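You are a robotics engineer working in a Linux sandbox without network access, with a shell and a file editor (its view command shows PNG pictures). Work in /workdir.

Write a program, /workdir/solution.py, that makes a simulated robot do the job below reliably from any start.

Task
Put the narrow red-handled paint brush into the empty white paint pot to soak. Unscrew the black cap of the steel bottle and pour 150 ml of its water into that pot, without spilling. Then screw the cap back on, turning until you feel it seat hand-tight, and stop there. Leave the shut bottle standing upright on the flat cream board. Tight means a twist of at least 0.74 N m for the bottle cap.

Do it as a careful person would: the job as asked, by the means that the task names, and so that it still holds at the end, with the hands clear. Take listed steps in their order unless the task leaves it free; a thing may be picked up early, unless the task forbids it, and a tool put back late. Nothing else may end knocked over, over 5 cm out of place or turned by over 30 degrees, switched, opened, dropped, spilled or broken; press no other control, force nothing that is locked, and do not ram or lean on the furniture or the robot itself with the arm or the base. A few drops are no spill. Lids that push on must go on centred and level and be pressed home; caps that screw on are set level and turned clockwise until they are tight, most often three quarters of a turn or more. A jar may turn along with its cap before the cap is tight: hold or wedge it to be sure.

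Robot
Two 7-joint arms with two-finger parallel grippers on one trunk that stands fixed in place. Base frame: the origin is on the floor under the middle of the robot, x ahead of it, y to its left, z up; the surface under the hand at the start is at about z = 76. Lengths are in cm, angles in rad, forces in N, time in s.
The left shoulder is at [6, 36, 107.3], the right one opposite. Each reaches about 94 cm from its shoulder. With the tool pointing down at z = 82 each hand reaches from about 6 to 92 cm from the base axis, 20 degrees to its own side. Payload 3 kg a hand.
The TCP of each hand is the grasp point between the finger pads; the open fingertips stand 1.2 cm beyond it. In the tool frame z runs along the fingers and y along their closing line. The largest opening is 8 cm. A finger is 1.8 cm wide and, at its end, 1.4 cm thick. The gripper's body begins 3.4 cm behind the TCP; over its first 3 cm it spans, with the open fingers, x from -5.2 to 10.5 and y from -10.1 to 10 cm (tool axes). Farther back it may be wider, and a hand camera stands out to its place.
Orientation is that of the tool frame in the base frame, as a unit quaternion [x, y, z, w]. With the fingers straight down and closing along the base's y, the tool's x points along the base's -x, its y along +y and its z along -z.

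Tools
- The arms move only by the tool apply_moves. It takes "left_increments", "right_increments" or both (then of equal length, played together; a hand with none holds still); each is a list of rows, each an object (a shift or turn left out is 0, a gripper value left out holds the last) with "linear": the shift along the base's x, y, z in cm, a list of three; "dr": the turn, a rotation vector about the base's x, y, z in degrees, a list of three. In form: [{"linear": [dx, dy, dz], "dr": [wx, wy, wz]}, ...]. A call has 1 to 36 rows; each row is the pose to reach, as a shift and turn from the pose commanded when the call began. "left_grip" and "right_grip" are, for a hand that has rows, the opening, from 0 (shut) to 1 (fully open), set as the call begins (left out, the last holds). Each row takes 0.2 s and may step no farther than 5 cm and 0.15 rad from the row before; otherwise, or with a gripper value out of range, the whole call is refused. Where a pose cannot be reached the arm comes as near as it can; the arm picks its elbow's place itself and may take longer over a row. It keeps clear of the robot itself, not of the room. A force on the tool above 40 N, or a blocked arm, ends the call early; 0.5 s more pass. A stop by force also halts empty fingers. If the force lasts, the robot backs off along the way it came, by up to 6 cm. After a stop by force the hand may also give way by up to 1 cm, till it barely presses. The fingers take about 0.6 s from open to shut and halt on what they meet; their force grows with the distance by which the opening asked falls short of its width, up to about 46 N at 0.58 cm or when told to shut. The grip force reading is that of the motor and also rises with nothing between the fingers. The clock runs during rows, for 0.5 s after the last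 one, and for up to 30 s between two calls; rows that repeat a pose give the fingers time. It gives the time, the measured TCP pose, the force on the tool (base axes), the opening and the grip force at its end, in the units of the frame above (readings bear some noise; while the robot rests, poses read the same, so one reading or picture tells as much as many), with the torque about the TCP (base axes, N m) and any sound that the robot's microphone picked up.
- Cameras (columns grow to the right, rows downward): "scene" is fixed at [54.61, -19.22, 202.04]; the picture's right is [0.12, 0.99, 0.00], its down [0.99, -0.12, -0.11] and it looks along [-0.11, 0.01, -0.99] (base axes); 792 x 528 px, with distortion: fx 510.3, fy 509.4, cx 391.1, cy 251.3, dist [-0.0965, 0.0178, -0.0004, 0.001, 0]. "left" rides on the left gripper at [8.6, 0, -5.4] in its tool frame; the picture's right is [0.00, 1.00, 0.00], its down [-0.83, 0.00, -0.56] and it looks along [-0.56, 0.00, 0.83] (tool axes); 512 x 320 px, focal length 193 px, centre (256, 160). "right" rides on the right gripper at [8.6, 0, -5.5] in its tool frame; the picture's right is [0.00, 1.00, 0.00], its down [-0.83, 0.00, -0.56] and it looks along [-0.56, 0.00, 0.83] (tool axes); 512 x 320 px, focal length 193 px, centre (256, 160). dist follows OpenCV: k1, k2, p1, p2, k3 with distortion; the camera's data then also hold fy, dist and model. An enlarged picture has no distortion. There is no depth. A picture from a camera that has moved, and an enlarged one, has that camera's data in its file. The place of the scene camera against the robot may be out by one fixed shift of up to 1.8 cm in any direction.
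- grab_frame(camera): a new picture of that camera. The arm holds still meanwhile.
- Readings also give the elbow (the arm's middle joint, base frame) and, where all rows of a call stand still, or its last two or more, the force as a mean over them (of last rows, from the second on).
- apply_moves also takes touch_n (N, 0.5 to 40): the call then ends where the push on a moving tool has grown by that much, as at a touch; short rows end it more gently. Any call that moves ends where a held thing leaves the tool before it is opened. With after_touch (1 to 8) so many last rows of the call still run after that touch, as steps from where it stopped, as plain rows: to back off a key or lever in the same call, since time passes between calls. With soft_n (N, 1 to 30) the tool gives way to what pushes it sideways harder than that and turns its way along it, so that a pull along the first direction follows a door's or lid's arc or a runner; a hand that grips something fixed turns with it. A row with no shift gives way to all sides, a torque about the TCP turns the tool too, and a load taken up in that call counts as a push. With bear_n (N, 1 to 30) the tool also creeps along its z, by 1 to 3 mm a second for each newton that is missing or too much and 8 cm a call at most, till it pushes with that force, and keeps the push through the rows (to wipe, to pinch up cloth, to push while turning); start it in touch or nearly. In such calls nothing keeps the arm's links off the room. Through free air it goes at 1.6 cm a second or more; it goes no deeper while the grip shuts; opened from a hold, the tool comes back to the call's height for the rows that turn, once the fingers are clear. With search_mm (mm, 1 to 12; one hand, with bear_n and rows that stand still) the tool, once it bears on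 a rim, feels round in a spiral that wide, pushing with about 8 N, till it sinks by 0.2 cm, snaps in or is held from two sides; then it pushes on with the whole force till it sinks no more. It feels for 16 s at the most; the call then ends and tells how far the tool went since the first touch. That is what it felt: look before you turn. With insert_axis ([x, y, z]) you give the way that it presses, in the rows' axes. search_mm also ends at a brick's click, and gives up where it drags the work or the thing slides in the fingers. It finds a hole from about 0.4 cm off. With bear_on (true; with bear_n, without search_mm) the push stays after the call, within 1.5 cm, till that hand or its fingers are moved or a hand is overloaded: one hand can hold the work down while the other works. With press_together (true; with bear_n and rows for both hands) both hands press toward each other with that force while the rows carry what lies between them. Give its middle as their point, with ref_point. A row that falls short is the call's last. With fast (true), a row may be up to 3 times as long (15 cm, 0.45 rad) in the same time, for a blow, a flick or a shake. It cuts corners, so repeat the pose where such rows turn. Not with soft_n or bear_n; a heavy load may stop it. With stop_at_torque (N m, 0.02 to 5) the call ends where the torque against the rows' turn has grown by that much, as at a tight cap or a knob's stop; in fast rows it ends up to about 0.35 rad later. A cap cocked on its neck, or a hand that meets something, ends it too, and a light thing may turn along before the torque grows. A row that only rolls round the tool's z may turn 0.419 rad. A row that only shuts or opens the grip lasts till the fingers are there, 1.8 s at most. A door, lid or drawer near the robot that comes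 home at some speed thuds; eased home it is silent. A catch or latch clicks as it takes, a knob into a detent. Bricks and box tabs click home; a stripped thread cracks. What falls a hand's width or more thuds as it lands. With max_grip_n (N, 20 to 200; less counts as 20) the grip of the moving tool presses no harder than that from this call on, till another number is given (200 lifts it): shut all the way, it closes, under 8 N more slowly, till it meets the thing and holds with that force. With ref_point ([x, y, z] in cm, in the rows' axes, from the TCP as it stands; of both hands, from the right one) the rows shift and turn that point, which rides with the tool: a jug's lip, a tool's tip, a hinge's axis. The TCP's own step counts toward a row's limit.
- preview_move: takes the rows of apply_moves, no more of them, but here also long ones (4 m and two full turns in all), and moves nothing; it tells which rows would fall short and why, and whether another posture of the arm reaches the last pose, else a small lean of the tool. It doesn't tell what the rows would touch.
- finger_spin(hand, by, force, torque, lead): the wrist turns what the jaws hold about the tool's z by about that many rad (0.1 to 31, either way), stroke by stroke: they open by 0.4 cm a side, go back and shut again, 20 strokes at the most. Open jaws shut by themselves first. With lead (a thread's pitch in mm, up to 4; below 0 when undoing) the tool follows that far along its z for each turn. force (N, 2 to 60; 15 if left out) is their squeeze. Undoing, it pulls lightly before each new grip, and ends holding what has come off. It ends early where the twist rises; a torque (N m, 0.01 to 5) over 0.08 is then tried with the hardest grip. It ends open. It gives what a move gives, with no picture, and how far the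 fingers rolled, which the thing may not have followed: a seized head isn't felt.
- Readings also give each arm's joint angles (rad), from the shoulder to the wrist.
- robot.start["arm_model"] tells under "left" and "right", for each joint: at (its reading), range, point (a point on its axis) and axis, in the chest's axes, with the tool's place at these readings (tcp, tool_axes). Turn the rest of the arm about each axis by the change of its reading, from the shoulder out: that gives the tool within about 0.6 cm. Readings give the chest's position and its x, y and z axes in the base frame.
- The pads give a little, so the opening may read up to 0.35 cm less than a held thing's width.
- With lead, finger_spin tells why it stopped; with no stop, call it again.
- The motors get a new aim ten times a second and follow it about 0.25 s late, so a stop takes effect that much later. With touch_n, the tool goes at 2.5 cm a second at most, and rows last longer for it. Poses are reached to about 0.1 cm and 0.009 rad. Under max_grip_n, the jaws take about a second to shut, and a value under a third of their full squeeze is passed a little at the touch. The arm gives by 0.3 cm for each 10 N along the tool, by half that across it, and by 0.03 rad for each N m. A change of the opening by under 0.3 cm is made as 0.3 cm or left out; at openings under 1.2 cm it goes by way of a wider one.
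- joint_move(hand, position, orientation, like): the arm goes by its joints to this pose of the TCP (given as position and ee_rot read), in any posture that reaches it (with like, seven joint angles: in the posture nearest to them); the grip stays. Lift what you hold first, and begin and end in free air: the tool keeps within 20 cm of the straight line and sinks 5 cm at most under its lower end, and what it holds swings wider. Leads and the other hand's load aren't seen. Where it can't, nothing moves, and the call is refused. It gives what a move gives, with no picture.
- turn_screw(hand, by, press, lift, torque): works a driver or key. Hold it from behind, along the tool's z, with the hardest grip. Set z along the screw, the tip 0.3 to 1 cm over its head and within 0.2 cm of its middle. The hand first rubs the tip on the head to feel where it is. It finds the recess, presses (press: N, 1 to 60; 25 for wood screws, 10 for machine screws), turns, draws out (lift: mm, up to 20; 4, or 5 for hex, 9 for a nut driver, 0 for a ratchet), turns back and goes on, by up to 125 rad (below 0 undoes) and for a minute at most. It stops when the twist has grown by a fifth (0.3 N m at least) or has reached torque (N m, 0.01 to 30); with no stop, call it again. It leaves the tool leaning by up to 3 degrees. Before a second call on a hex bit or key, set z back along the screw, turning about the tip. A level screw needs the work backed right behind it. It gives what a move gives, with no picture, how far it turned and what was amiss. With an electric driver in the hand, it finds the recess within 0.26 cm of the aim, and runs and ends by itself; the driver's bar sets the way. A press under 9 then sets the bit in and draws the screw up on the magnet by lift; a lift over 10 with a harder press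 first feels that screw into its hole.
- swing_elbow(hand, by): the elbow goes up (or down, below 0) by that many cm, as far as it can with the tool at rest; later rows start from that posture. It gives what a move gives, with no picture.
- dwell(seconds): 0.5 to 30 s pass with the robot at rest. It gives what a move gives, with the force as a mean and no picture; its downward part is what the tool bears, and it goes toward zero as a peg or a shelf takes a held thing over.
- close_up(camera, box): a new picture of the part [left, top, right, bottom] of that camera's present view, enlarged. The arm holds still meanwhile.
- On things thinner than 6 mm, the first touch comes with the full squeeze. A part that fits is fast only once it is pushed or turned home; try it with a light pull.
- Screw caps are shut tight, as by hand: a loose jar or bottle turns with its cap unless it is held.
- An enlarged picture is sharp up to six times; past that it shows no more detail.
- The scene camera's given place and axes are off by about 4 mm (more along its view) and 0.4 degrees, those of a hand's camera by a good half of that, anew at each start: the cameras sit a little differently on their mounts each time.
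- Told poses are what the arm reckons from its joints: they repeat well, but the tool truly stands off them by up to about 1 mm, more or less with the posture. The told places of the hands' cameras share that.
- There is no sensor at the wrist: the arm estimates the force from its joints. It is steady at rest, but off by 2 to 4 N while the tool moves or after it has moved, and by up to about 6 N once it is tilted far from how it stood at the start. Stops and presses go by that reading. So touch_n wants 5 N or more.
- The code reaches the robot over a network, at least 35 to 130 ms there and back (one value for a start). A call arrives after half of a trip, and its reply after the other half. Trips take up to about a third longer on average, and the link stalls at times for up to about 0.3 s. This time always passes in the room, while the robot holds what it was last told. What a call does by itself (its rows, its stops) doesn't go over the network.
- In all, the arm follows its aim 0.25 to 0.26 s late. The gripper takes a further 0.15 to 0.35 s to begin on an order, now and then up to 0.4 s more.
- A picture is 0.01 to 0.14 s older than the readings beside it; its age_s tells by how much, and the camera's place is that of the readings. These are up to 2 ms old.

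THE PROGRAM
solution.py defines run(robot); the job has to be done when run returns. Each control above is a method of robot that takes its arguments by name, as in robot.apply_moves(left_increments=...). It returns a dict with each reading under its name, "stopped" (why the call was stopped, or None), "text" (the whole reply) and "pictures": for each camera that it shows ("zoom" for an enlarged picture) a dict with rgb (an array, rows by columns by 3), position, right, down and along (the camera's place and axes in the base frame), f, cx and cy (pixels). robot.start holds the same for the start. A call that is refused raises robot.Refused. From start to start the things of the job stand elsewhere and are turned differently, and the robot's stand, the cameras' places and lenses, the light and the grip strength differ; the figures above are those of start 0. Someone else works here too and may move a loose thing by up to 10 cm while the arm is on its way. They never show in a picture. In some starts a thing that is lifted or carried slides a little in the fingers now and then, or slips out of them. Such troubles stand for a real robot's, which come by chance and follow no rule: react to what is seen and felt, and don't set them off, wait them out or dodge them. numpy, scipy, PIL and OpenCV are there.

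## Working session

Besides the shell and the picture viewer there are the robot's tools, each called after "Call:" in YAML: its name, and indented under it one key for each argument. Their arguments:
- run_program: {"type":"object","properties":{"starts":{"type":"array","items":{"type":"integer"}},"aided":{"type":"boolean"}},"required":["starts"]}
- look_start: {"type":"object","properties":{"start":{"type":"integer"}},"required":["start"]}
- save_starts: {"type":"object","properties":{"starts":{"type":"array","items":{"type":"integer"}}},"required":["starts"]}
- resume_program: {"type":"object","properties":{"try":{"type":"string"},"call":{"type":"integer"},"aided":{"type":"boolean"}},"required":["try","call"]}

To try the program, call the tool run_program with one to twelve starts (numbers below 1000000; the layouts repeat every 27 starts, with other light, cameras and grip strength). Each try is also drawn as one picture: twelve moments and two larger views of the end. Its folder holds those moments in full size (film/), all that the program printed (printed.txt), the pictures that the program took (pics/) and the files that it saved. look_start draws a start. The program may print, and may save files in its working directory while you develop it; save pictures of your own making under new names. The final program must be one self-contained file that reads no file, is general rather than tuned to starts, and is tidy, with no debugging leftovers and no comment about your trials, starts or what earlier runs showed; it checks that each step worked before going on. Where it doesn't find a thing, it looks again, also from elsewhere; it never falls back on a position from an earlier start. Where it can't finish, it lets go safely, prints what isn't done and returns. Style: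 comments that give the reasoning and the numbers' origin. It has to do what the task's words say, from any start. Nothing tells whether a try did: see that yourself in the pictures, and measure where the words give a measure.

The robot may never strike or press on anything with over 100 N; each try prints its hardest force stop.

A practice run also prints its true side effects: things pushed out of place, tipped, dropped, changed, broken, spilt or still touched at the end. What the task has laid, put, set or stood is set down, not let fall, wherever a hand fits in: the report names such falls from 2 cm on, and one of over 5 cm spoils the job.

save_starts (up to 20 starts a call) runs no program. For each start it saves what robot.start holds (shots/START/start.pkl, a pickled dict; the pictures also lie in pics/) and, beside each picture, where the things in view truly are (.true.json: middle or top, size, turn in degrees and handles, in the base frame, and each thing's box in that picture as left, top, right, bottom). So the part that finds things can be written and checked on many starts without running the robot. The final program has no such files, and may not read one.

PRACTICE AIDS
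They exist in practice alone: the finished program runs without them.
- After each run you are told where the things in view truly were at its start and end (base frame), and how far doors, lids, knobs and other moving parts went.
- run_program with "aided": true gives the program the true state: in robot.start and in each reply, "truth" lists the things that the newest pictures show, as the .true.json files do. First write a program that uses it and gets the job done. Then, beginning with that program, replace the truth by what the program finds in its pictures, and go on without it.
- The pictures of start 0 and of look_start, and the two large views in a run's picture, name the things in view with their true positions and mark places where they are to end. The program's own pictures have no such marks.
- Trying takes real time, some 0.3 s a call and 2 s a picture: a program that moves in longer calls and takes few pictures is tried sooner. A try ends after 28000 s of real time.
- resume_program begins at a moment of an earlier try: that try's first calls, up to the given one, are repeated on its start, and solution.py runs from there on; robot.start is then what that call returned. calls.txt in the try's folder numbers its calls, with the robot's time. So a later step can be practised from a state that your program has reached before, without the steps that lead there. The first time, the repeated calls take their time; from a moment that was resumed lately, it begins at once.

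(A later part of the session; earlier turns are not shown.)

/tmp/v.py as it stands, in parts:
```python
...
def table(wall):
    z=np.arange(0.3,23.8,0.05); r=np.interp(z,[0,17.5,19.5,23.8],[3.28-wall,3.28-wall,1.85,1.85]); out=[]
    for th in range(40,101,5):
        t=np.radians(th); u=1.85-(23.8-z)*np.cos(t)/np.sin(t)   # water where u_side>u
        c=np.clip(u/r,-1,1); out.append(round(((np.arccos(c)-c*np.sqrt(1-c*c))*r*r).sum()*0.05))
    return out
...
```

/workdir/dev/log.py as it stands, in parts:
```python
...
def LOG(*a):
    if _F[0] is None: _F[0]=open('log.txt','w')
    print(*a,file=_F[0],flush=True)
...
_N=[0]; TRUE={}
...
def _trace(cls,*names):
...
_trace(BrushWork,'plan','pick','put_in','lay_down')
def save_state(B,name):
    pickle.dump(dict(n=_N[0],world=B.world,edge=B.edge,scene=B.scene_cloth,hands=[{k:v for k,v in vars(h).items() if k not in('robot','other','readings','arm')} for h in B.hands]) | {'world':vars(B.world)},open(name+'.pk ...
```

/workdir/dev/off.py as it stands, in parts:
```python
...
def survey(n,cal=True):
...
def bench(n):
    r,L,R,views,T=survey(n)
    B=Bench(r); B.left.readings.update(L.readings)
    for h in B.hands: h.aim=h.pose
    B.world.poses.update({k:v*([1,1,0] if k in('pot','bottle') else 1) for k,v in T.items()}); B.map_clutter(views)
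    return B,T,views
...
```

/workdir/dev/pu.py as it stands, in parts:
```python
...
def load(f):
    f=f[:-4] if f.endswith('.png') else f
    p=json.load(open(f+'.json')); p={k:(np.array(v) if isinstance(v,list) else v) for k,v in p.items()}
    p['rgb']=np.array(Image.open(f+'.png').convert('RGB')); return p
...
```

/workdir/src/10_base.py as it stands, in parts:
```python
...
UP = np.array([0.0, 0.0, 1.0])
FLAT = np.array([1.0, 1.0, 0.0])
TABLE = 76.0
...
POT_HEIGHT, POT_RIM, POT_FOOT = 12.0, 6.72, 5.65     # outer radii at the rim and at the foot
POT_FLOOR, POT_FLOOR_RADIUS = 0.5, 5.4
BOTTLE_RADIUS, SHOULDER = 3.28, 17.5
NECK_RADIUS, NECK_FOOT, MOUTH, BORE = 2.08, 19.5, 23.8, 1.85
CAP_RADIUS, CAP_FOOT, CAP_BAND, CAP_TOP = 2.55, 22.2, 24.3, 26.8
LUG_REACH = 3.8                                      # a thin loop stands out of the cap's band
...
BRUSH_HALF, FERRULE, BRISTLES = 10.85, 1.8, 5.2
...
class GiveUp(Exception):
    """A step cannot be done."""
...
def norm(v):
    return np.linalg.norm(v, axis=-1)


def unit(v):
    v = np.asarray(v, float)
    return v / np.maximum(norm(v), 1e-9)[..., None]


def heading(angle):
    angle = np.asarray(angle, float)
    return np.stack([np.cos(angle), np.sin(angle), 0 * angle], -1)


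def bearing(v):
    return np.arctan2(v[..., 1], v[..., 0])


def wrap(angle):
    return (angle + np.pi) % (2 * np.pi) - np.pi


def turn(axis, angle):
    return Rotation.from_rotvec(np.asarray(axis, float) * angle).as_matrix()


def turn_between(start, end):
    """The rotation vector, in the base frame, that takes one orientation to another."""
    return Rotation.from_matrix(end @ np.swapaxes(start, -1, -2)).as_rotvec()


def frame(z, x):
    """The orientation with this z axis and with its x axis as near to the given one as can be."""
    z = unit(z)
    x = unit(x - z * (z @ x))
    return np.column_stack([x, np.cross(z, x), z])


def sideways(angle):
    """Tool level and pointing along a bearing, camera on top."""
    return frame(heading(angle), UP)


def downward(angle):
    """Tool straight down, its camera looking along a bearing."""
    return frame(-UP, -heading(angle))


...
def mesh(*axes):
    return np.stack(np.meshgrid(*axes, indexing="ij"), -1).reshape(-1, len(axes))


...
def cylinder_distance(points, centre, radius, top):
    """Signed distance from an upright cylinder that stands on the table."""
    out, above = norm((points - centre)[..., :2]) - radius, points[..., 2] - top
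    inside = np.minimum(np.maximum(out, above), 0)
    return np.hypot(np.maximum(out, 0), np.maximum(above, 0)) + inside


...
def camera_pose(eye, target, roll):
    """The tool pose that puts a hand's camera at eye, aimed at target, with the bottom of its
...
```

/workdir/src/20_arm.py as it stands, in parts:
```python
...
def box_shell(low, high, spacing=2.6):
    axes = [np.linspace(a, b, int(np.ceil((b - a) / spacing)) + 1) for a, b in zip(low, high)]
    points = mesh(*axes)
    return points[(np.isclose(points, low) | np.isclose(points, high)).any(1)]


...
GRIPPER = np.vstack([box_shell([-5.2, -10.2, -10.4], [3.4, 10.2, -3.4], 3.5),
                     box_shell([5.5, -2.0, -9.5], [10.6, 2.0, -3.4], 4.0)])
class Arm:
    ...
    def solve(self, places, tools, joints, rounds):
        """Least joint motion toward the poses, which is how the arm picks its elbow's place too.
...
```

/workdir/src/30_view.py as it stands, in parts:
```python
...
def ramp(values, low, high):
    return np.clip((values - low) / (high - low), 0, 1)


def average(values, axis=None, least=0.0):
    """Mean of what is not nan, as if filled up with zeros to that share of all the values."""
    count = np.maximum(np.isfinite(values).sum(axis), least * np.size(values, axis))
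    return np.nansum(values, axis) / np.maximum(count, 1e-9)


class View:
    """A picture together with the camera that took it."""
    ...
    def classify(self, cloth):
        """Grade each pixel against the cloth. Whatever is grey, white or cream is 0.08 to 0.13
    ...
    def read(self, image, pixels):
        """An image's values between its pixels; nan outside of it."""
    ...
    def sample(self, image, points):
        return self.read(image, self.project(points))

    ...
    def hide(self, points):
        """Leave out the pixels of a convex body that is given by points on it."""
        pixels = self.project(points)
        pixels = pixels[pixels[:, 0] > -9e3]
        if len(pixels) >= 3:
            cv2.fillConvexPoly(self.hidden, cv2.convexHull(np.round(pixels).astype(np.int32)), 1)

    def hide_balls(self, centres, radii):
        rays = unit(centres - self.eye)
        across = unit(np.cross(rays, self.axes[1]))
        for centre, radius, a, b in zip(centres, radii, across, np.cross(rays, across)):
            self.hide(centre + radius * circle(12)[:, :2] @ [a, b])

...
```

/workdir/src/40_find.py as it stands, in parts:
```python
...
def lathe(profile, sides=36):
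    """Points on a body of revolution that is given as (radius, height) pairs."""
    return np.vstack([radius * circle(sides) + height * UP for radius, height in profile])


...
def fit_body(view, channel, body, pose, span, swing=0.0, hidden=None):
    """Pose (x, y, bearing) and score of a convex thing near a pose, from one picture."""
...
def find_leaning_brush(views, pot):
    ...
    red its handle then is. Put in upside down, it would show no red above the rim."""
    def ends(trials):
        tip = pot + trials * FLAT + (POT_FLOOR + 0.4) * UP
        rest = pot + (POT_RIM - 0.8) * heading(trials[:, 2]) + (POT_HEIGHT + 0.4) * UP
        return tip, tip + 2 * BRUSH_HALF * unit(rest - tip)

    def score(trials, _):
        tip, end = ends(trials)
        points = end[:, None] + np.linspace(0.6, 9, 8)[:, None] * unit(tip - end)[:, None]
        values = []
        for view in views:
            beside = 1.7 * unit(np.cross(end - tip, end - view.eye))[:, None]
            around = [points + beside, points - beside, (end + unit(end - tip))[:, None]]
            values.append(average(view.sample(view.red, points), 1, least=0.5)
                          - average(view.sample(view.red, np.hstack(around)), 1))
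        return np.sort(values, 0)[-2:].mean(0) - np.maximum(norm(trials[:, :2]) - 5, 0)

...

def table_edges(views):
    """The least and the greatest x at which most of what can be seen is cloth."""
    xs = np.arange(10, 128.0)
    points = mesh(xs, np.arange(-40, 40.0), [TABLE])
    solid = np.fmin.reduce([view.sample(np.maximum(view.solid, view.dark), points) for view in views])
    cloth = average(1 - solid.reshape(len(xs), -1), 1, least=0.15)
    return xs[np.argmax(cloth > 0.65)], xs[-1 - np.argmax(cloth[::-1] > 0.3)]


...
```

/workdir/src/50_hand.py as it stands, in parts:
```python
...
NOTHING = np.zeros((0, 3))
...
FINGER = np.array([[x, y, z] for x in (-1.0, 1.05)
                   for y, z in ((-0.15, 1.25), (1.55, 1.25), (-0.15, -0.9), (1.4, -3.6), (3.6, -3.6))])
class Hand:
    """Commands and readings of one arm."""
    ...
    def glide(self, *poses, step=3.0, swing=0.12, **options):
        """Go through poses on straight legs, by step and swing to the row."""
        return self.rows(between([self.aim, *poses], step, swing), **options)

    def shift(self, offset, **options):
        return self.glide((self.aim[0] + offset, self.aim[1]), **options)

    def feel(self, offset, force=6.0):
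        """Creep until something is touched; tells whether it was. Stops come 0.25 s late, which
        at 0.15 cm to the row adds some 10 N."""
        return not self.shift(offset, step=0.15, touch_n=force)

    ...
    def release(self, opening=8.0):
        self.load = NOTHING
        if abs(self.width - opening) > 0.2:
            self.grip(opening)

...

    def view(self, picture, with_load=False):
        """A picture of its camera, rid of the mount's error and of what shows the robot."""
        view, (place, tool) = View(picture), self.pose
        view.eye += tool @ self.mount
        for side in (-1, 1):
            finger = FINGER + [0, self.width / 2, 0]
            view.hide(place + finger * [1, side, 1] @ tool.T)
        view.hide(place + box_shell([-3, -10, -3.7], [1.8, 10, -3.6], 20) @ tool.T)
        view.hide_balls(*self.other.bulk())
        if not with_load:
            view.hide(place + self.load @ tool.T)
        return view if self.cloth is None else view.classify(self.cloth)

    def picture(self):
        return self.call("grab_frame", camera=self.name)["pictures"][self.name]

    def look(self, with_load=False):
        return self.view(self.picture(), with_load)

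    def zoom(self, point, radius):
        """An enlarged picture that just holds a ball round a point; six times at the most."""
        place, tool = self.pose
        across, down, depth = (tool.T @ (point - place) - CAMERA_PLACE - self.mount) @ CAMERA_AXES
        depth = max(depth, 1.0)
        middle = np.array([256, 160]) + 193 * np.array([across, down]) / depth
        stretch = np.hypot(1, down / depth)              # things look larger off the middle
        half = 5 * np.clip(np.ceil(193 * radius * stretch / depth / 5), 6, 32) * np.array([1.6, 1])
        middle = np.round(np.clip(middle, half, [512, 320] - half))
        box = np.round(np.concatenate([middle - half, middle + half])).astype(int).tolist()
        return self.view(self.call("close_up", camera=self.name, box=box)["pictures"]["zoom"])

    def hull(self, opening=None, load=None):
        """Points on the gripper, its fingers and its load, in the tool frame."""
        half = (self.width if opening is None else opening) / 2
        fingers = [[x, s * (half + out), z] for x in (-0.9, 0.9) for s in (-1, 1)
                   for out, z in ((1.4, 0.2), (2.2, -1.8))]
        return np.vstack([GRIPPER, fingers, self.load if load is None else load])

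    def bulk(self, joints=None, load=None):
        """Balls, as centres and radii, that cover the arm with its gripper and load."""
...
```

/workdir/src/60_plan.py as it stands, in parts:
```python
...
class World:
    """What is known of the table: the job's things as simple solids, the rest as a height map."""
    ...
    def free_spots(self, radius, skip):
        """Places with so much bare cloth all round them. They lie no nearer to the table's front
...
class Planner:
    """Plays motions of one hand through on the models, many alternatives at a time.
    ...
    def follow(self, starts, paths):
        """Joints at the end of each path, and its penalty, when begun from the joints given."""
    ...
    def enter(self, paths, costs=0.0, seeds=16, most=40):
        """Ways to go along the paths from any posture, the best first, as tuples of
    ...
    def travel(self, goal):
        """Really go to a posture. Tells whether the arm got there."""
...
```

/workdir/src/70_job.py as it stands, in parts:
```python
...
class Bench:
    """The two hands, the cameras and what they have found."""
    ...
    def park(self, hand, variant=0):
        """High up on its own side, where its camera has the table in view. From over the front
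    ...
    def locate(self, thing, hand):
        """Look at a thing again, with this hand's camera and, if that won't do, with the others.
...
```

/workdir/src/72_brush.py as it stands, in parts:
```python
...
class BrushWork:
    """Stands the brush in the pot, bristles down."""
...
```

View /workdir/runs/016_start5/film.png

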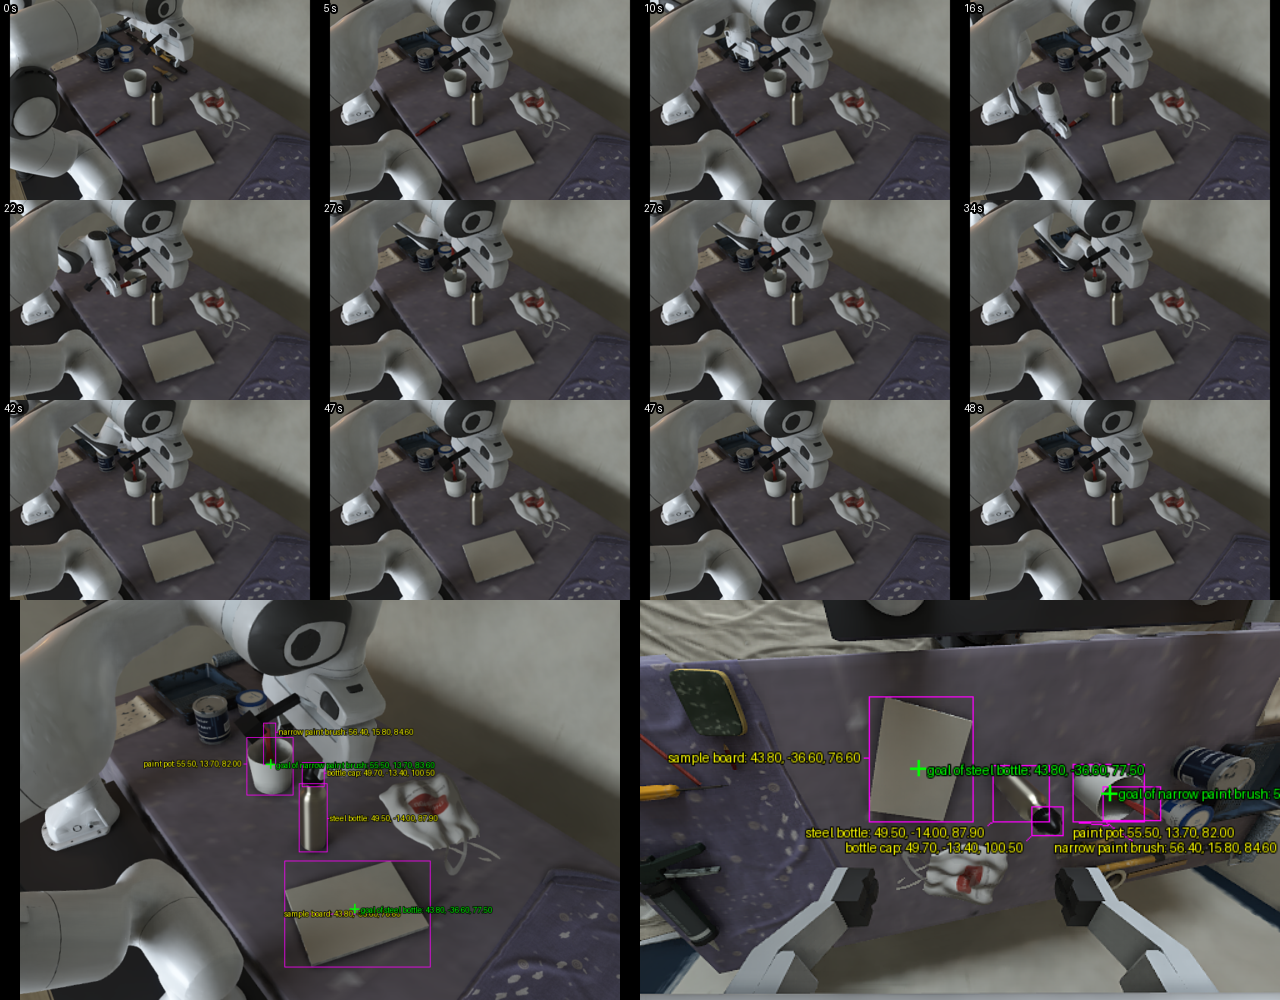

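```bash
cd /workdir; grep -E 'find (brush|pot)' runs/016_start2/log.txt | cut -c1-120; python3 - <<'E'
s=open('src/40_find.py').read()
old=s[s.index('    def ends(trials):'):s.index('    def score(trials, _):')]
new='''    def ends(trials):
        side, askew, out = trials.T              # it only rests with its tip on the far side
        tip = pot - out[:, None] * heading(side + askew) + (POT_FLOOR + 0.4) * UP
        rest = pot + (POT_RIM - 0.8) * heading(side) + (POT_HEIGHT + 0.4) * UP
        return tip, tip + 2 * BRUSH_HALF * unit(rest - tip)

'''
s=s.replace(old,new)
old=s[s.index('        return np.sort(values, 0)[-2:]'):s.index('def table_edges')]
new='''        return 0.8 * np.sort(values, 0)[-2:].mean(0) + 0.2 * np.min(values, 0)

    trials = mesh(np.arange(0, 2 * np.pi, 0.04), np.linspace(-0.9, 0.9, 7), [1.5, 3.0, 4.5])
    scores = score(trials, 0) - 0.05 * np.abs(trials[:, 1])
    return np.array(ends(trials))[:, scores.argmax()], scores.max()


CAP = lathe([(CAP_RADIUS, CAP_FOOT), (CAP_RADIUS, CAP_BAND), (0.85, CAP_TOP)])


def fit_cap(view, foot, span):
    """The place of the cap's axis, its score and the bearing of its lug (None if not seen), for
    a cap that sits as on a bottle with this foot. The lug shows as a thin dark bar."""
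    darkness = ramp(-view.light, -0.2, 1.0)
    pose, score = fit_body(view, darkness, CAP + (foot[2] - TABLE) * UP, foot * FLAT, span)
    foot = pose * FLAT + foot * UP
    angles = np.arange(72) * np.pi / 36
    ways, across = heading(angles)[:, None], heading(angles + np.pi / 2)[:, None]
    bar = foot + ways * np.linspace(CAP_RADIUS + 0.5, LUG_REACH - 0.15, 5)[:, None] + (CAP_FOOT + 1) * UP
    beside = np.minimum(*[average(view.sample(view.light, bar + side * across), 1) for side in (-1, 1)])
    contrast = beside - average(view.sample(view.light, bar), 1)
    return foot, score, angles[contrast.argmax()] if contrast.max() > 0.15 else None


'''
s=s.replace(old,new)
open('src/40_find.py','w').write(s)

s=open('src/50_hand.py').read()
old=s[s.index('    def view(self'):s.index('    def picture')]
new='''    def view(self, picture, bare=False):
        """A picture of its camera, rid of the mount's error and, unless bare, of the robot."""
        view, (place, tool) = View(picture), self.pose
        view.eye += tool @ self.mount
        if not bare:
            for side in (-1, 1):
                view.hide(place + (FINGER + [0, self.width / 2, 0]) * [1, side, 1] @ tool.T)
            view.hide(place + box_shell([-3, -10, -3.7], [1.8, 10, -3.6], 20) @ tool.T)
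            view.hide(place + self.load @ tool.T)
            view.hide_balls(*self.other.bulk())
        return view if self.cloth is None else view.classify(self.cloth)

'''
s=s.replace(old,new).replace("""    def look(self, with_load=False):
        return self.view(self.picture(), with_load)""","""    def look(self, bare=False):
        return self.view(self.picture(), bare)""").replace("""box=box)["pictures"]["zoom"])""","""box=box)["pictures"]["zoom"], bare=True)""")
open('src/50_hand.py','w').write(s)
E
cat > src/74_moves.py <<'E'
# ------------------------------------------------------------------- ways of moving the bottle

# The bottle is held from the side near its centre of mass, with the camera on top. The TCP stays
# 0.35 cm short of its axis, which leaves 0.5 cm between the bottle and the palm.
GRIP_HEIGHT, SHORT = 9.0, 0.35
CAP_GRIP = 23.8           # as low on the cap's band as the palm over its spout allows, less 0.4
BEARINGS = np.arange(18) * np.pi / 9


def side_grip(foot, angle):
    return foot + GRIP_HEIGHT * UP - SHORT * heading(angle), sideways(angle)


def held_bottle(profile):
    """Points on the held bottle in the tool frame. Its lowest 1.5 cm are left out, as these
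    are meant to touch."""
    heights = np.linspace(1.5, profile[0][-1], 13)
    place, tool = side_grip(np.zeros(3), 0.0)
    return (lathe(zip(np.interp(heights, *profile), heights), 8) - place) @ tool


OPEN_BOTTLE = held_bottle(([SHOULDER, NECK_FOOT, MOUTH], [BOTTLE_RADIUS, NECK_RADIUS, NECK_RADIUS]))
SHUT_BOTTLE = held_bottle(([CAP_BAND, CAP_TOP], [BOTTLE_RADIUS, 1.0]))
HELD_CAP = (CAP[::4] - CAP_GRIP * UP) @ downward(0.0)


def approach_path(foot, angle):
    place, tool = side_grip(foot, angle)
    return [(place - back * tool[:, 2] + up * UP, tool) for back, up in ((13, 4), (7, 0), (0, 0))]


def carry_path(start, goal, height):
    """Up, over and down with the bottle upright and its foot at that height. The pose halfway
    settles which way round the hand turns."""
    top = (TABLE + GRIP_HEIGHT + height) * UP
    halfway = turn(turn_between(start[1], goal[1]), 0.5) @ start[1]
    return [(start[0] * FLAT + top, start[1]), ((start[0] + goal[0]) / 2 * FLAT + top, halfway),
            (goal[0] * FLAT + top, goal[1]), goal]


CARRY_HEIGHTS = (4.0, 11.0, 20.0)        # over the board, the hand over the pot, over everything


def cap_path(foot, angle):
    """Down onto the cap and half a turn anticlockwise."""
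    place = foot + CAP_GRIP * UP
    return [(place + 9 * UP, downward(angle))] + [(place, downward(angle + a * np.pi)) for a in (0, 0.5, 1)]


def tipped_bottle(lip, toward, hand_side, tilt):
    """The tool pose that has the bottle tipped toward a bearing, with its lip at a place."""
    axis = np.cos(tilt) * UP + np.sin(tilt) * heading(toward)
    down = np.cos(tilt) * heading(toward) - np.sin(tilt) * UP
    tool = frame(heading(toward + hand_side * np.pi / 2), axis)
    return lip - NECK_RADIUS * down - (MOUTH - GRIP_HEIGHT) * axis - SHORT * tool[:, 2], tool


def lip_height(back, tilt):
    """The least height of the lip at which bottle and gripper stay 2 cm off the pot, 4 off the table."""
    for height in np.arange(POT_HEIGHT + 2, 45, 0.25):
        place, tool = tipped_bottle(np.array([-back, 0, height]), 0.0, 1, tilt)
        points = place + np.vstack([GRIPPER, OPEN_BOTTLE]) @ tool.T
        if cylinder_distance(points, np.zeros(3), POT_RIM, POT_HEIGHT).min() > 2 and points[:, 2].min() > 4:
            return height


# The lip's way. Even a full bottle holds its water up to 50 degrees; from there on the lip stays
# 3 cm short of the pot's middle, as the stream curves forward by up to that much.
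TILTS = np.radians([0, 25, 50, 60, 70, 80, 90, 106])
LIP_BACK = [17.0, 10.0, 3.0, 3.0, 3.0, 3.0, 3.0, 2.5]
LIP_HEIGHT = [lip_height(back, tilt) for back, tilt in zip(LIP_BACK, TILTS)]


def pour_pose(pot, toward, hand_side, tilt):
    lip = pot - np.interp(tilt, TILTS, LIP_BACK) * heading(toward) + np.interp(tilt, TILTS, LIP_HEIGHT) * UP
    return tipped_bottle(lip, toward, hand_side, tilt)


def watch_pose(pot, side, roll, reach):
    """A camera 32 degrees off the pot's axis sees the foot of its far wall over the near rim.
    It is aimed so that the pot shows above the held cap, in the upper part of the picture."""
    eye = pot + reach * (0.53 * heading(side) + 0.85 * UP)
    along = unit(pot + 5 * UP - eye)
    down = unit(np.cross(along, np.cross(heading(side + roll) - 0.3 * UP, along)))
    return camera_pose(eye, eye + along + 0.25 * down, side + roll)


E
cat > src/78_bottle.py <<'E'
# -------------------------------------------------------------------------------- the bottle

PITCH = 0.42              # by which the cap rises in a turn
FREE_RISE = 0.45          # how much higher than when tight the cap rests once it is undone


class BottleWork:
    """Opens the bottle, pours, shuts it and puts it away. The holder has the bottle, the turner
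    the cap. While the cap is worked the bottle stands on the table, which keeps it upright."""

    def __init__(self, bench):
        self.bench, self.world = bench, bench.world
        self.holder = self.turner = None
        self.stand = None                  # the holder's pose with the bottle on the table
        self.cap_angle = self.cap_place = None
        self.poured = 0.0

    # ---- planning

    def grips(self, hand, foot, most):
        """Ways to take the bottle from the side, as (cost, bearing, first and last joints)."""
        planner = Planner(hand, self.world, skip=["bottle"], hull=hand.hull(8.0, NOTHING))
        ways = planner.enter([approach_path(foot, angle) for angle in BEARINGS], seeds=12, most=most)
        return [(cost, BEARINGS[index], first, last) for cost, index, first, last in ways]

    def carrier(self, hand, load, other=None):
        return Planner(hand, self.world, skip=["bottle"], hull=hand.hull(6.5, load), other=other)

    def turns(self, hand, foot, angles, holder_bulk, costs=0.0):
        planner = Planner(hand, self.world, skip=["bottle"], hull=hand.hull(8.0, NOTHING), other=holder_bulk)
        ways = planner.enter([cap_path(foot, angle) for angle in angles], costs, seeds=10)
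        return [(cost, angles[index], first, last) for cost, index, first, last in ways]

    def pours(self, hand, joints, other):
        """Ways to pour, from the bottle held in this posture, as (cost, toward, hand side, path)."""
        pot, start = self.world.foot("pot"), [part[0] for part in hand.arm.poses(joints[None])]
        options = [(toward, side, height) for toward in BEARINGS for side in (-1, 1) for height in CARRY_HEIGHTS
                   if abs(wrap(toward + side * np.pi / 2 - bearing(start[1][:, 2]))) < 2.4]
        paths = [carry_path(start, pour_pose(pot, toward, side, 0.0), height)
                 + [pour_pose(pot, toward, side, tilt) for tilt in TILTS[1:]] for toward, side, height in options]
        _, costs = self.carrier(hand, OPEN_BOTTLE, other).follow(joints, paths)
        costs += [0.02 * height + 0.15 * norm(turn_between(start[1], path[3][1]))
                  for (_, _, height), path in zip(options, paths)]
        return [(costs[k], *options[k][:2], paths[k]) for k in np.argsort(costs) if np.isfinite(costs[k])]

    def watches(self, hand, joints, toward, path):
        """Postures from which the turner sees into the pot and is clear of the holder's whole way."""
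        postures = [joints]
        for pose in path:
            postures.append(hand.arm.solve(pose[0][None], pose[1][None], postures[-1][None], 8)[0][0])
        planner = Planner(hand.other, self.world, skip=["bottle"], hull=hand.other.hull(5.0, HELD_CAP),
                          other=hand.bulk(np.array(postures[1:]), OPEN_BOTTLE[::3]))
        # From within 55 degrees of the bottle's side its neck would be in the way.
        options = [(side, roll, reach) for side in toward + np.linspace(-2.1, 2.1, 9)
                   for roll in (0, np.pi / 2, np.pi, -np.pi / 2) for reach in (34, 42)]
        tip, end = self.world.handle
        costs = [0.04 * (reach - 34) + 0.5 * np.cos(side - bearing(end - tip)) ** 2
                 + 0.3 * np.cos(side - toward) ** 2 for side, _, reach in options]
        pot = self.world.foot("pot")
        return planner.enter([[watch_pose(pot, *option)] for option in options], costs, seeds=4)

    def plan_pour(self, hand, joints, other):
        for cost, toward, side, path in self.pours(hand, joints, other)[:4]:
            watches = self.watches(hand, joints, toward, path)
            if watches:
                return cost + watches[0][0], toward, side, path, [way[2] for way in watches[:3]]
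        return None

    def plan_hold(self, foot):
        """(holder, bearing, posture to begin from) of a grip that serves the cap and the pour."""
        for hand in (self.bench.right, self.bench.left):
            if not self.turns(hand.other, foot, BEARINGS[::3], (NOTHING, [])):
                continue
            options = []
            for cost, angle, first, last in self.grips(hand, foot, 14):
                turns = self.turns(hand.other, foot, BEARINGS[::3], hand.bulk(last, NOTHING))
                pour = turns and self.plan_pour(hand, last, (NOTHING, []))
                if pour:
                    options.append((cost + turns[0][0] + pour[0], hand, angle, first))
                if len(options) >= 5:
                    break
            if options:
                return min(options, key=lambda option: option[0])[1:]
        return None

    def plan_carry(self, hand, joints, foot, load):
        """(cost, path) to stand the held bottle at a place and draw the open hand back, or None."""
        start = [part[0] for part in hand.arm.poses(joints[None])]
        angles = bearing(start[1][:, 2]) + np.linspace(-2.8, 2.8, 17)
        options = [(angle, height) for angle in angles for height in CARRY_HEIGHTS]
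        paths = [carry_path(start, side_grip(foot + UP, angle), height) for angle, height in options]
        ends, costs = self.carrier(hand, load).follow(joints, paths)
        good = np.flatnonzero(np.isfinite(costs))
        if not len(good):
            return None
        backs = [approach_path(foot, options[k][0])[::-1] for k in good]
        costs = costs[good] + self.carrier(hand, NOTHING).follow(ends[good], backs)[1]
        costs += [0.02 * options[k][1] + 0.15 * abs(options[k][0] - angles[8]) for k in good]
        return (costs.min(), paths[good[costs.argmin()]]) if np.isfinite(costs.min()) else None

    # ---- holding and carrying

    def take(self, hand, angle, joints):
        """Look twice on the way in, since the bottle may have been moved meanwhile."""
        hand.release()
        if not Planner(hand, self.world).travel(joints):
            return False
        back = hand.aim
        for stage in (1, 2):
            if self.bench.locate("bottle", hand) > 2.5:
                hand.glide(back)
                return False
            pose = approach_path(self.world.foot("bottle"), angle)[stage]
            arrived = hand.glide(pose, step=2.0) if stage == 1 else hand.glide(pose, step=0.4, touch_n=6.0)
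        if arrived and abs(hand.grip(0.0) - 2 * BOTTLE_RADIUS) < 0.5:
            hand.load = SHUT_BOTTLE
            self.holder, self.turner, self.stand = hand, hand.other, hand.aim
            del self.world.poses["bottle"]
            return True
        hand.release()
        hand.glide(back)
        return False

    def holds_bottle(self):
        return self.holder is not None and abs(self.holder.width - 2 * BOTTLE_RADIUS) < 0.5

    def held_foot(self):
        place, tool = self.holder.pose
        return place + SHORT * tool[:, 2] - GRIP_HEIGHT * tool[:, 0]

    def set_down(self, path):
        """Go along a path that ends 1 cm over a surface and feel for that surface."""
        hand = self.holder
        above = path[-1][0] + 1.5 * UP, path[-1][1]
        if not (hand.glide(*path[:-1], above, step=2.5, swing=0.1) and self.holds_bottle()):
            return False
        return hand.feel(-4 * UP) and self.holds_bottle()

    def let_go(self):
        hand = self.holder
        self.world.poses["bottle"] = self.held_foot() * FLAT
        self.holder = None
        hand.release()
        place, tool = hand.aim
        hand.glide(*approach_path(self.world.foot("bottle") + (place[2] - TABLE - GRIP_HEIGHT + 0.2) * UP,
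                                  bearing(tool[:, 2]))[1::-1], step=1.5)

    def move_to(self, foot):
        """Take the shut bottle, if it is not held yet, stand it at a place and let go of it."""
        plan = self.holder and self.plan_carry(self.holder, self.holder.joints, foot, SHUT_BOTTLE)
        if not plan:
            if self.holder:
                self.let_go()
            options = []
            for hand in self.bench.hands:
                for cost, angle, first, last in self.grips(hand, self.world.foot("bottle"), 10):
                    plan = self.plan_carry(hand, last, foot, SHUT_BOTTLE)
                    options += [(cost + plan[0], hand, angle, first)] if plan else []
            if not options or not self.take(*min(options, key=lambda option: option[0])[1:]):
                return False
            plan = self.plan_carry(self.holder, self.holder.joints, foot, SHUT_BOTTLE)
        done = bool(plan) and self.set_down(plan[1])
        self.let_go()
        return done

    def find_again(self):
        for hand in self.bench.hands:
            self.bench.park(hand)
        if np.isinf(self.bench.locate("bottle", self.bench.right)):
            self.bench.survey(["bottle"])

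    def hold(self):
        """Take hold of the bottle, after bringing it to where both hands can work if need be."""
        for _ in range(6):
            self.find_again()
            self.bench.locate("pot", self.bench.left)
            foot = self.world.foot("bottle")
            plan = self.plan_hold(foot)
            if plan and self.take(*plan):
                return
            if not plan:
                spots = self.world.free_spots(9.0, ["bottle"])
                reach = np.array([norm((spots - hand.arm.shoulder)[:, :2]) for hand in self.bench.hands])
                spots = spots[np.argsort(np.abs(reach - 58).max(0) + 0.1 * norm(spots - foot))][:30:3]
                spot = next((spot for spot in spots if self.plan_hold(spot)), None)
                if spot is None:
                    raise GiveUp("there is no place where both hands can work on the bottle")
                self.move_to(spot)
        raise GiveUp("cannot take hold of the bottle")

    # ---- the cap

    def over_cap(self, angles, costs=0.0):
        hand, foot = self.turner, self.held_foot()
        for _, angle, joints, _ in self.turns(hand, foot, angles, self.holder.bulk(), costs)[:3]:
            if Planner(hand, self.world).travel(joints):
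                return angle
        raise GiveUp("the cap is out of reach")

    def unscrew(self):
        hand, foot = self.turner, self.held_foot()
        hand.release()
        self.over_cap(BEARINGS, 0.4 * np.abs(wrap(BEARINGS)))
        seen, score, lug = fit_cap(hand.zoom(foot + CAP_BAND * UP, 6.0), foot, 0.8)
        LOG('cap', foot, seen, score, lug)
        foot = seen if score > 0.3 else foot
        lug = bearing(-self.stand[1][:, 2]) if lug is None else lug
        for _ in range(3):
            # The fingers close square to the camera's bearing, and must miss the lug.
            off = np.tile([0, -0.35, 0.35, -0.7, 0.7], 2)
            angle = self.over_cap(lug + off + np.repeat([0, np.pi], 5), np.abs(off))
            above, grip = cap_path(foot, angle)[:2]
            hand.glide(above, (grip[0] + 3 * UP, grip[1]), step=2.0)
            if hand.glide(grip, step=0.4, touch_n=8.0) and abs(hand.grip(0.0) - 2 * CAP_RADIUS + 0.1) < 0.25:
                break
            hand.release()
            hand.glide(above)
            lug = angle + np.pi / 2
        else:
            raise GiveUp("cannot grip the cap")
        for stroke in range(8):
            rise = min(stroke * PITCH / 2, FREE_RISE)
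            if stroke:
                self.regrip(grip[0] + rise * UP, angle + np.pi, angle)
            self.twist(grip[0] + rise * UP, angle, angle + 0.4, swing=0.05)
            self.twist(grip[0] + rise * UP, angle + 0.4, angle + np.pi, rise=min(PITCH / 2, FREE_RISE - rise))
            # A cap that is still on its thread would take the bottle along, against the holder.
            if stroke >= 2:
                self.cap_place, self.cap_angle = hand.aim[0], angle
                if not hand.feel(1.5 * UP, 8.0):
                    hand.load, self.holder.load = HELD_CAP, OPEN_BOTTLE
                    hand.shift(4.5 * UP, step=1.0)
                    return
        raise GiveUp("the cap does not come off")

    def twist(self, place, start, end, rise=0.0, swing=0.14, **options):
        shares = np.array([0.5, 1.0])
        poses = [(place + share * rise * UP, downward(start + share * (end - start))) for share in shares]
        return self.turner.glide(*poses, swing=swing, **options)

    def regrip(self, place, start, end):
        """The open fingers pass over the lug, not round it: they would clear it by 2 mm only."""
        hand = self.turner
        hand.grip(8.0)
        hand.glide((place + 2.5 * UP, downward(start)), step=1.3)
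        self.twist(place + 2.5 * UP, start, end, swing=0.4)
        hand.glide((place, downward(end)), step=1.0)
        hand.grip(0.0)


E
cat > dev/t2.py <<'E'
def run(robot):
    B=Bench(robot)
    try:
        B.survey(["pot","bottle","board","brush"]); BrushWork(B).run(); save_state(B,'brush')
        W=BottleWork(B); W.hold(); save_state(B,'hold',W); W.unscrew(); save_state(B,'open',W)
        H,T=W.holder,W.turner
        plan=W.plan_pour(H,H.joints,(NOTHING,[]))
        Planner(T,B.world).travel(plan[4][0]); T.look(); T.zoom(B.world.foot('pot')+6*UP,9); T.zoom(B.world.foot('pot')+1*UP,6)
        H.glide(*plan[3][:4],step=2.5,swing=0.1); H.glide(*plan[3][4:6],step=2.5,swing=0.1); T.look(); T.zoom(B.world.foot('pot')+6*UP,9)
        W.plan=plan; save_state(B,'pour',W)
    except GiveUp as e: print('GIVEUP',e)
E
python3 - <<'E'
s=open('/workdir/dev/log.py').read()
s=s[:s.index('def save_state')]+'''_trace(BottleWork,'plan_hold','take','set_down','move_to','over_cap')
def save_state(B,name,W=None):
    w=W and {k:(v.name if isinstance(v,Hand) else v) for k,v in vars(W).items() if k not in('bench','world','gauge')}
    pickle.dump(dict(n=_N[0],world=vars(B.world),edge=B.edge,scene=B.scene_cloth,w=w,hands=[{k:v for k,v in vars(h).items() if k not in('robot','other','readings','arm')} for h in B.hands]),open(name+'.pkl','wb')); LOG('STATE',name,_N[0])
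def load_state(robot,path):
    S=pickle.load(open(path,'rb')); n=int(path.split('_start')[1].split('/')[0])
    st=pickle.load(open(path.rsplit('/',1)[0]+'/start.pkl','rb')); rd=dict(st); rd.update(robot.start)
    class Rb:
        start=st
        def __getattr__(s,k): return getattr(robot,k)
    B=Bench.__new__(Bench); B.left,B.right=B.hands=[Hand(Rb(),k,rd) for k in('left','right')]; B.left.other,B.right.other=B.right,B.left
    B.world=World.__new__(World); vars(B.world).update(S['world']); B.edge=S['edge']; B.scene_cloth=S['scene']; _N[0]=S['n']
    for h,d in zip(B.hands,S['hands']): vars(h).update(d)
    W=BottleWork(B)
    for k,v in (S['w'] or {}).items(): setattr(W,k,getattr(B,v) if isinstance(v,str) and v in('left','right') else v)
    pickle.dump(st,open('start.pkl','wb'))
    return B,W
_init=Bench.__init__
def _init2(self,robot):
    pickle.dump({k:v for k,v in robot.start.items() if k!='pictures'},open('start.pkl','wb')); _init(self,robot)
Bench.__init__=_init2
'''
open('/workdir/dev/log.py','w').write(s)
E
cat > /tmp/a.py <<'E'
exec(open('/workdir/dev/off.py').read())
print(LIP_HEIGHT)
for n in range(27):
    B,T,views=bench(n); t0=time.time(); W=BottleWork(B); del B.world.poses['brush']
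    b=bearing(B.world.foot('pot')-B.right.arm.shoulder); B.world.handle=np.array([-4.5*heading(b)+UP,10.3*heading(b)+16.5*UP])
    p=W.plan_hold(B.world.foot('bottle'))
    print(n,p and (p[0].name,int(np.degrees(p[1])),p[2].round(1).tolist()),f'{time.time()-t0:.1f}s',flush=True)
E
python3 /tmp/a.py
```

```text
  find pot 3 [47.18  7.67  0.  ] 0.88 err [-0.22 -0.13] 
  find brush 3 [46.78 30.68  3.73] 0.92 err [ 0.08 -0.02] -0.1
  find brush 1 [46.75 30.78  3.73] 0.79 err [0.05 0.08] -0.5
  find brush 1 [47.22 31.05  3.73] 0.71 err [0.52 0.35] -0.5
  find pot 3 [47.17  7.59  0.  ] 0.88 err [-0.23 -0.21] 
  find brush 3 [61.79 32.36  0.77] 0.85 err [ 0.19 -0.14] -0.7
  find pot 3 [47.24  7.66  0.  ] 0.89 err [-0.16 -0.14] 
  find brush 1 [61.48 32.35  0.78] 0.83 err [-0.12 -0.15] -0.3
  find brush 1 [61.36 32.16  0.77] 0.78 err [-0.24 -0.34] -0.9
  find pot 1 [66.61 17.21  0.  ] 0.14 err [19.21  9.41] 
  find pot 2 [47.08  7.23  0.  ] 0.59 err [-0.32 -0.57] 
  find pot 3 [47.09  7.53  0.  ] 0.81 err [-0.31 -0.27] 
[np.float64(26.5), np.float64(27.0), np.float64(27.5), np.float64(21.25), np.float64(18.5), np.float64(15.5), np.float64(14.25), np.float64(14.0)]
0 ('right', 119, [-0.7, 0.5, 0.4, 2.4, 0.7, 1.7, 0.4]) 4.1s
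1 ('right', 100, [-0.5, 0.5, 0.1, 2.4, 1.0, 1.7, 0.3]) 4.8s
2 ('right', 119, [-0.5, 0.4, 0.4, 2.6, 0.9, 1.6, 0.2]) 4.8s
3 ('right', 100, [-0.4, 0.4, 0.1, 2.5, 1.1, 1.6, 0.2]) 3.2s
4 None 0.1s
5 ('right', 80, [-0.4, 0.4, 0.1, 2.5, 1.4, 1.6, 0.2]) 3.6s
6 ('right', 80, [-0.2, 0.6, -0.0, 2.0, 1.6, 1.6, 0.5]) 3.7s
7 ('right', 140, [0.1, 0.6, 0.1, 2.2, 0.9, 1.8, 0.3]) 3.9s
8 ('right', 100, [0.2, 0.6, 0.3, 2.3, 1.8, 1.3, 0.3]) 3.7s
9 ('left', 260, [0.1, 0.8, 0.2, 1.8, 1.5, 1.5, 0.6]) 17.4s
10 ('right', 100, [-0.3, 0.5, 0.1, 2.4, 1.2, 1.6, 0.3]) 3.4s
11 ('right', 80, [-0.1, 0.5, -0.1, 2.4, 1.6, 1.6, 0.3]) 3.9s
12 ('right', 160, [0.2, 0.8, 0.2, 1.7, 0.7, 1.9, 0.5]) 3.5s
13 ('right', 80, [0.3, 0.5, -0.1, 2.3, 2.0, 1.5, 0.3]) 5.0s
14 ('right', 80, [0.1, 0.5, -0.1, 2.3, 1.7, 1.6, 0.3]) 5.1s
15 ('right', 119, [0.1, 0.3, -0.0, 2.6, 1.1, 1.6, 0.1]) 3.4s
16 ('right', 80, [0.2, 0.6, -0.3, 2.3, 1.8, 1.7, 0.4]) 3.8s
17 ('right', 100, [-0.4, 0.6, 0.2, 2.1, 1.1, 1.7, 0.4]) 4.3s
18 ('left', 20, [1.1, 1.0, 0.1, 1.4, -1.7, 1.6, -0.8]) 3.5s
19 ('right', 340, [1.2, 0.8, -0.1, 1.8, -1.6, 1.4, -0.6]) 3.5s
20 ('right', 119, [0.1, 0.5, 0.1, 2.2, 1.2, 1.7, 0.3]) 4.8s
21 ('right', 100, [0.2, 0.5, 0.3, 2.4, 1.8, 1.4, 0.2]) 5.3s
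22 ('right', 0, [1.5, 0.5, -0.0, 2.3, -1.6, 1.5, -0.3]) 4.1s
23 ('right', 80, [-0.0, 0.5, -0.0, 2.2, 1.7, 1.6, 0.4]) 3.4s
24 ('right', 119, [-0.2, 0.5, 0.5, 2.4, 1.3, 1.4, 0.3]) 7.1s
25 ('right', 0, [0.8, 0.4, -0.0, 2.5, -2.3, 1.4, -0.1]) 3.6s
26 ('right', 100, [-0.3, 0.6, 0.2, 2.1, 1.2, 1.6, 0.4]) 3.9s
```

```bash
cd /workdir && ls && wc -l src/*.py dev/*.py && cat dev/build.sh
```

```text
dev
pics
runs
shots
solution.py
src
start0
  138 src/10_base.py
   86 src/20_arm.py
  145 src/30_view.py
  251 src/40_find.py
  150 src/50_hand.py
  166 src/60_plan.py
   97 src/70_job.py
  174 src/72_brush.py
   87 src/74_moves.py
  250 src/78_bottle.py
   16 dev/e1.py
   19 dev/e2.py
   16 dev/e3.py
   22 dev/e4.py
   35 dev/e5.py
   22 dev/e6.py
   81 dev/lib0.py
   61 dev/log.py
   21 dev/lst.py
   41 dev/off.py
   22 dev/pu.py
    1 dev/quiet.py
   12 dev/sheet.py
    5 dev/t1.py
   11 dev/t2.py
 1929 total
#!/bin/bash
cd /workdir; cat src/*.py "$@" > solution.py; python3 -c "import ast;ast.parse(open('solution.py').read())"; wc -l solution.py
```

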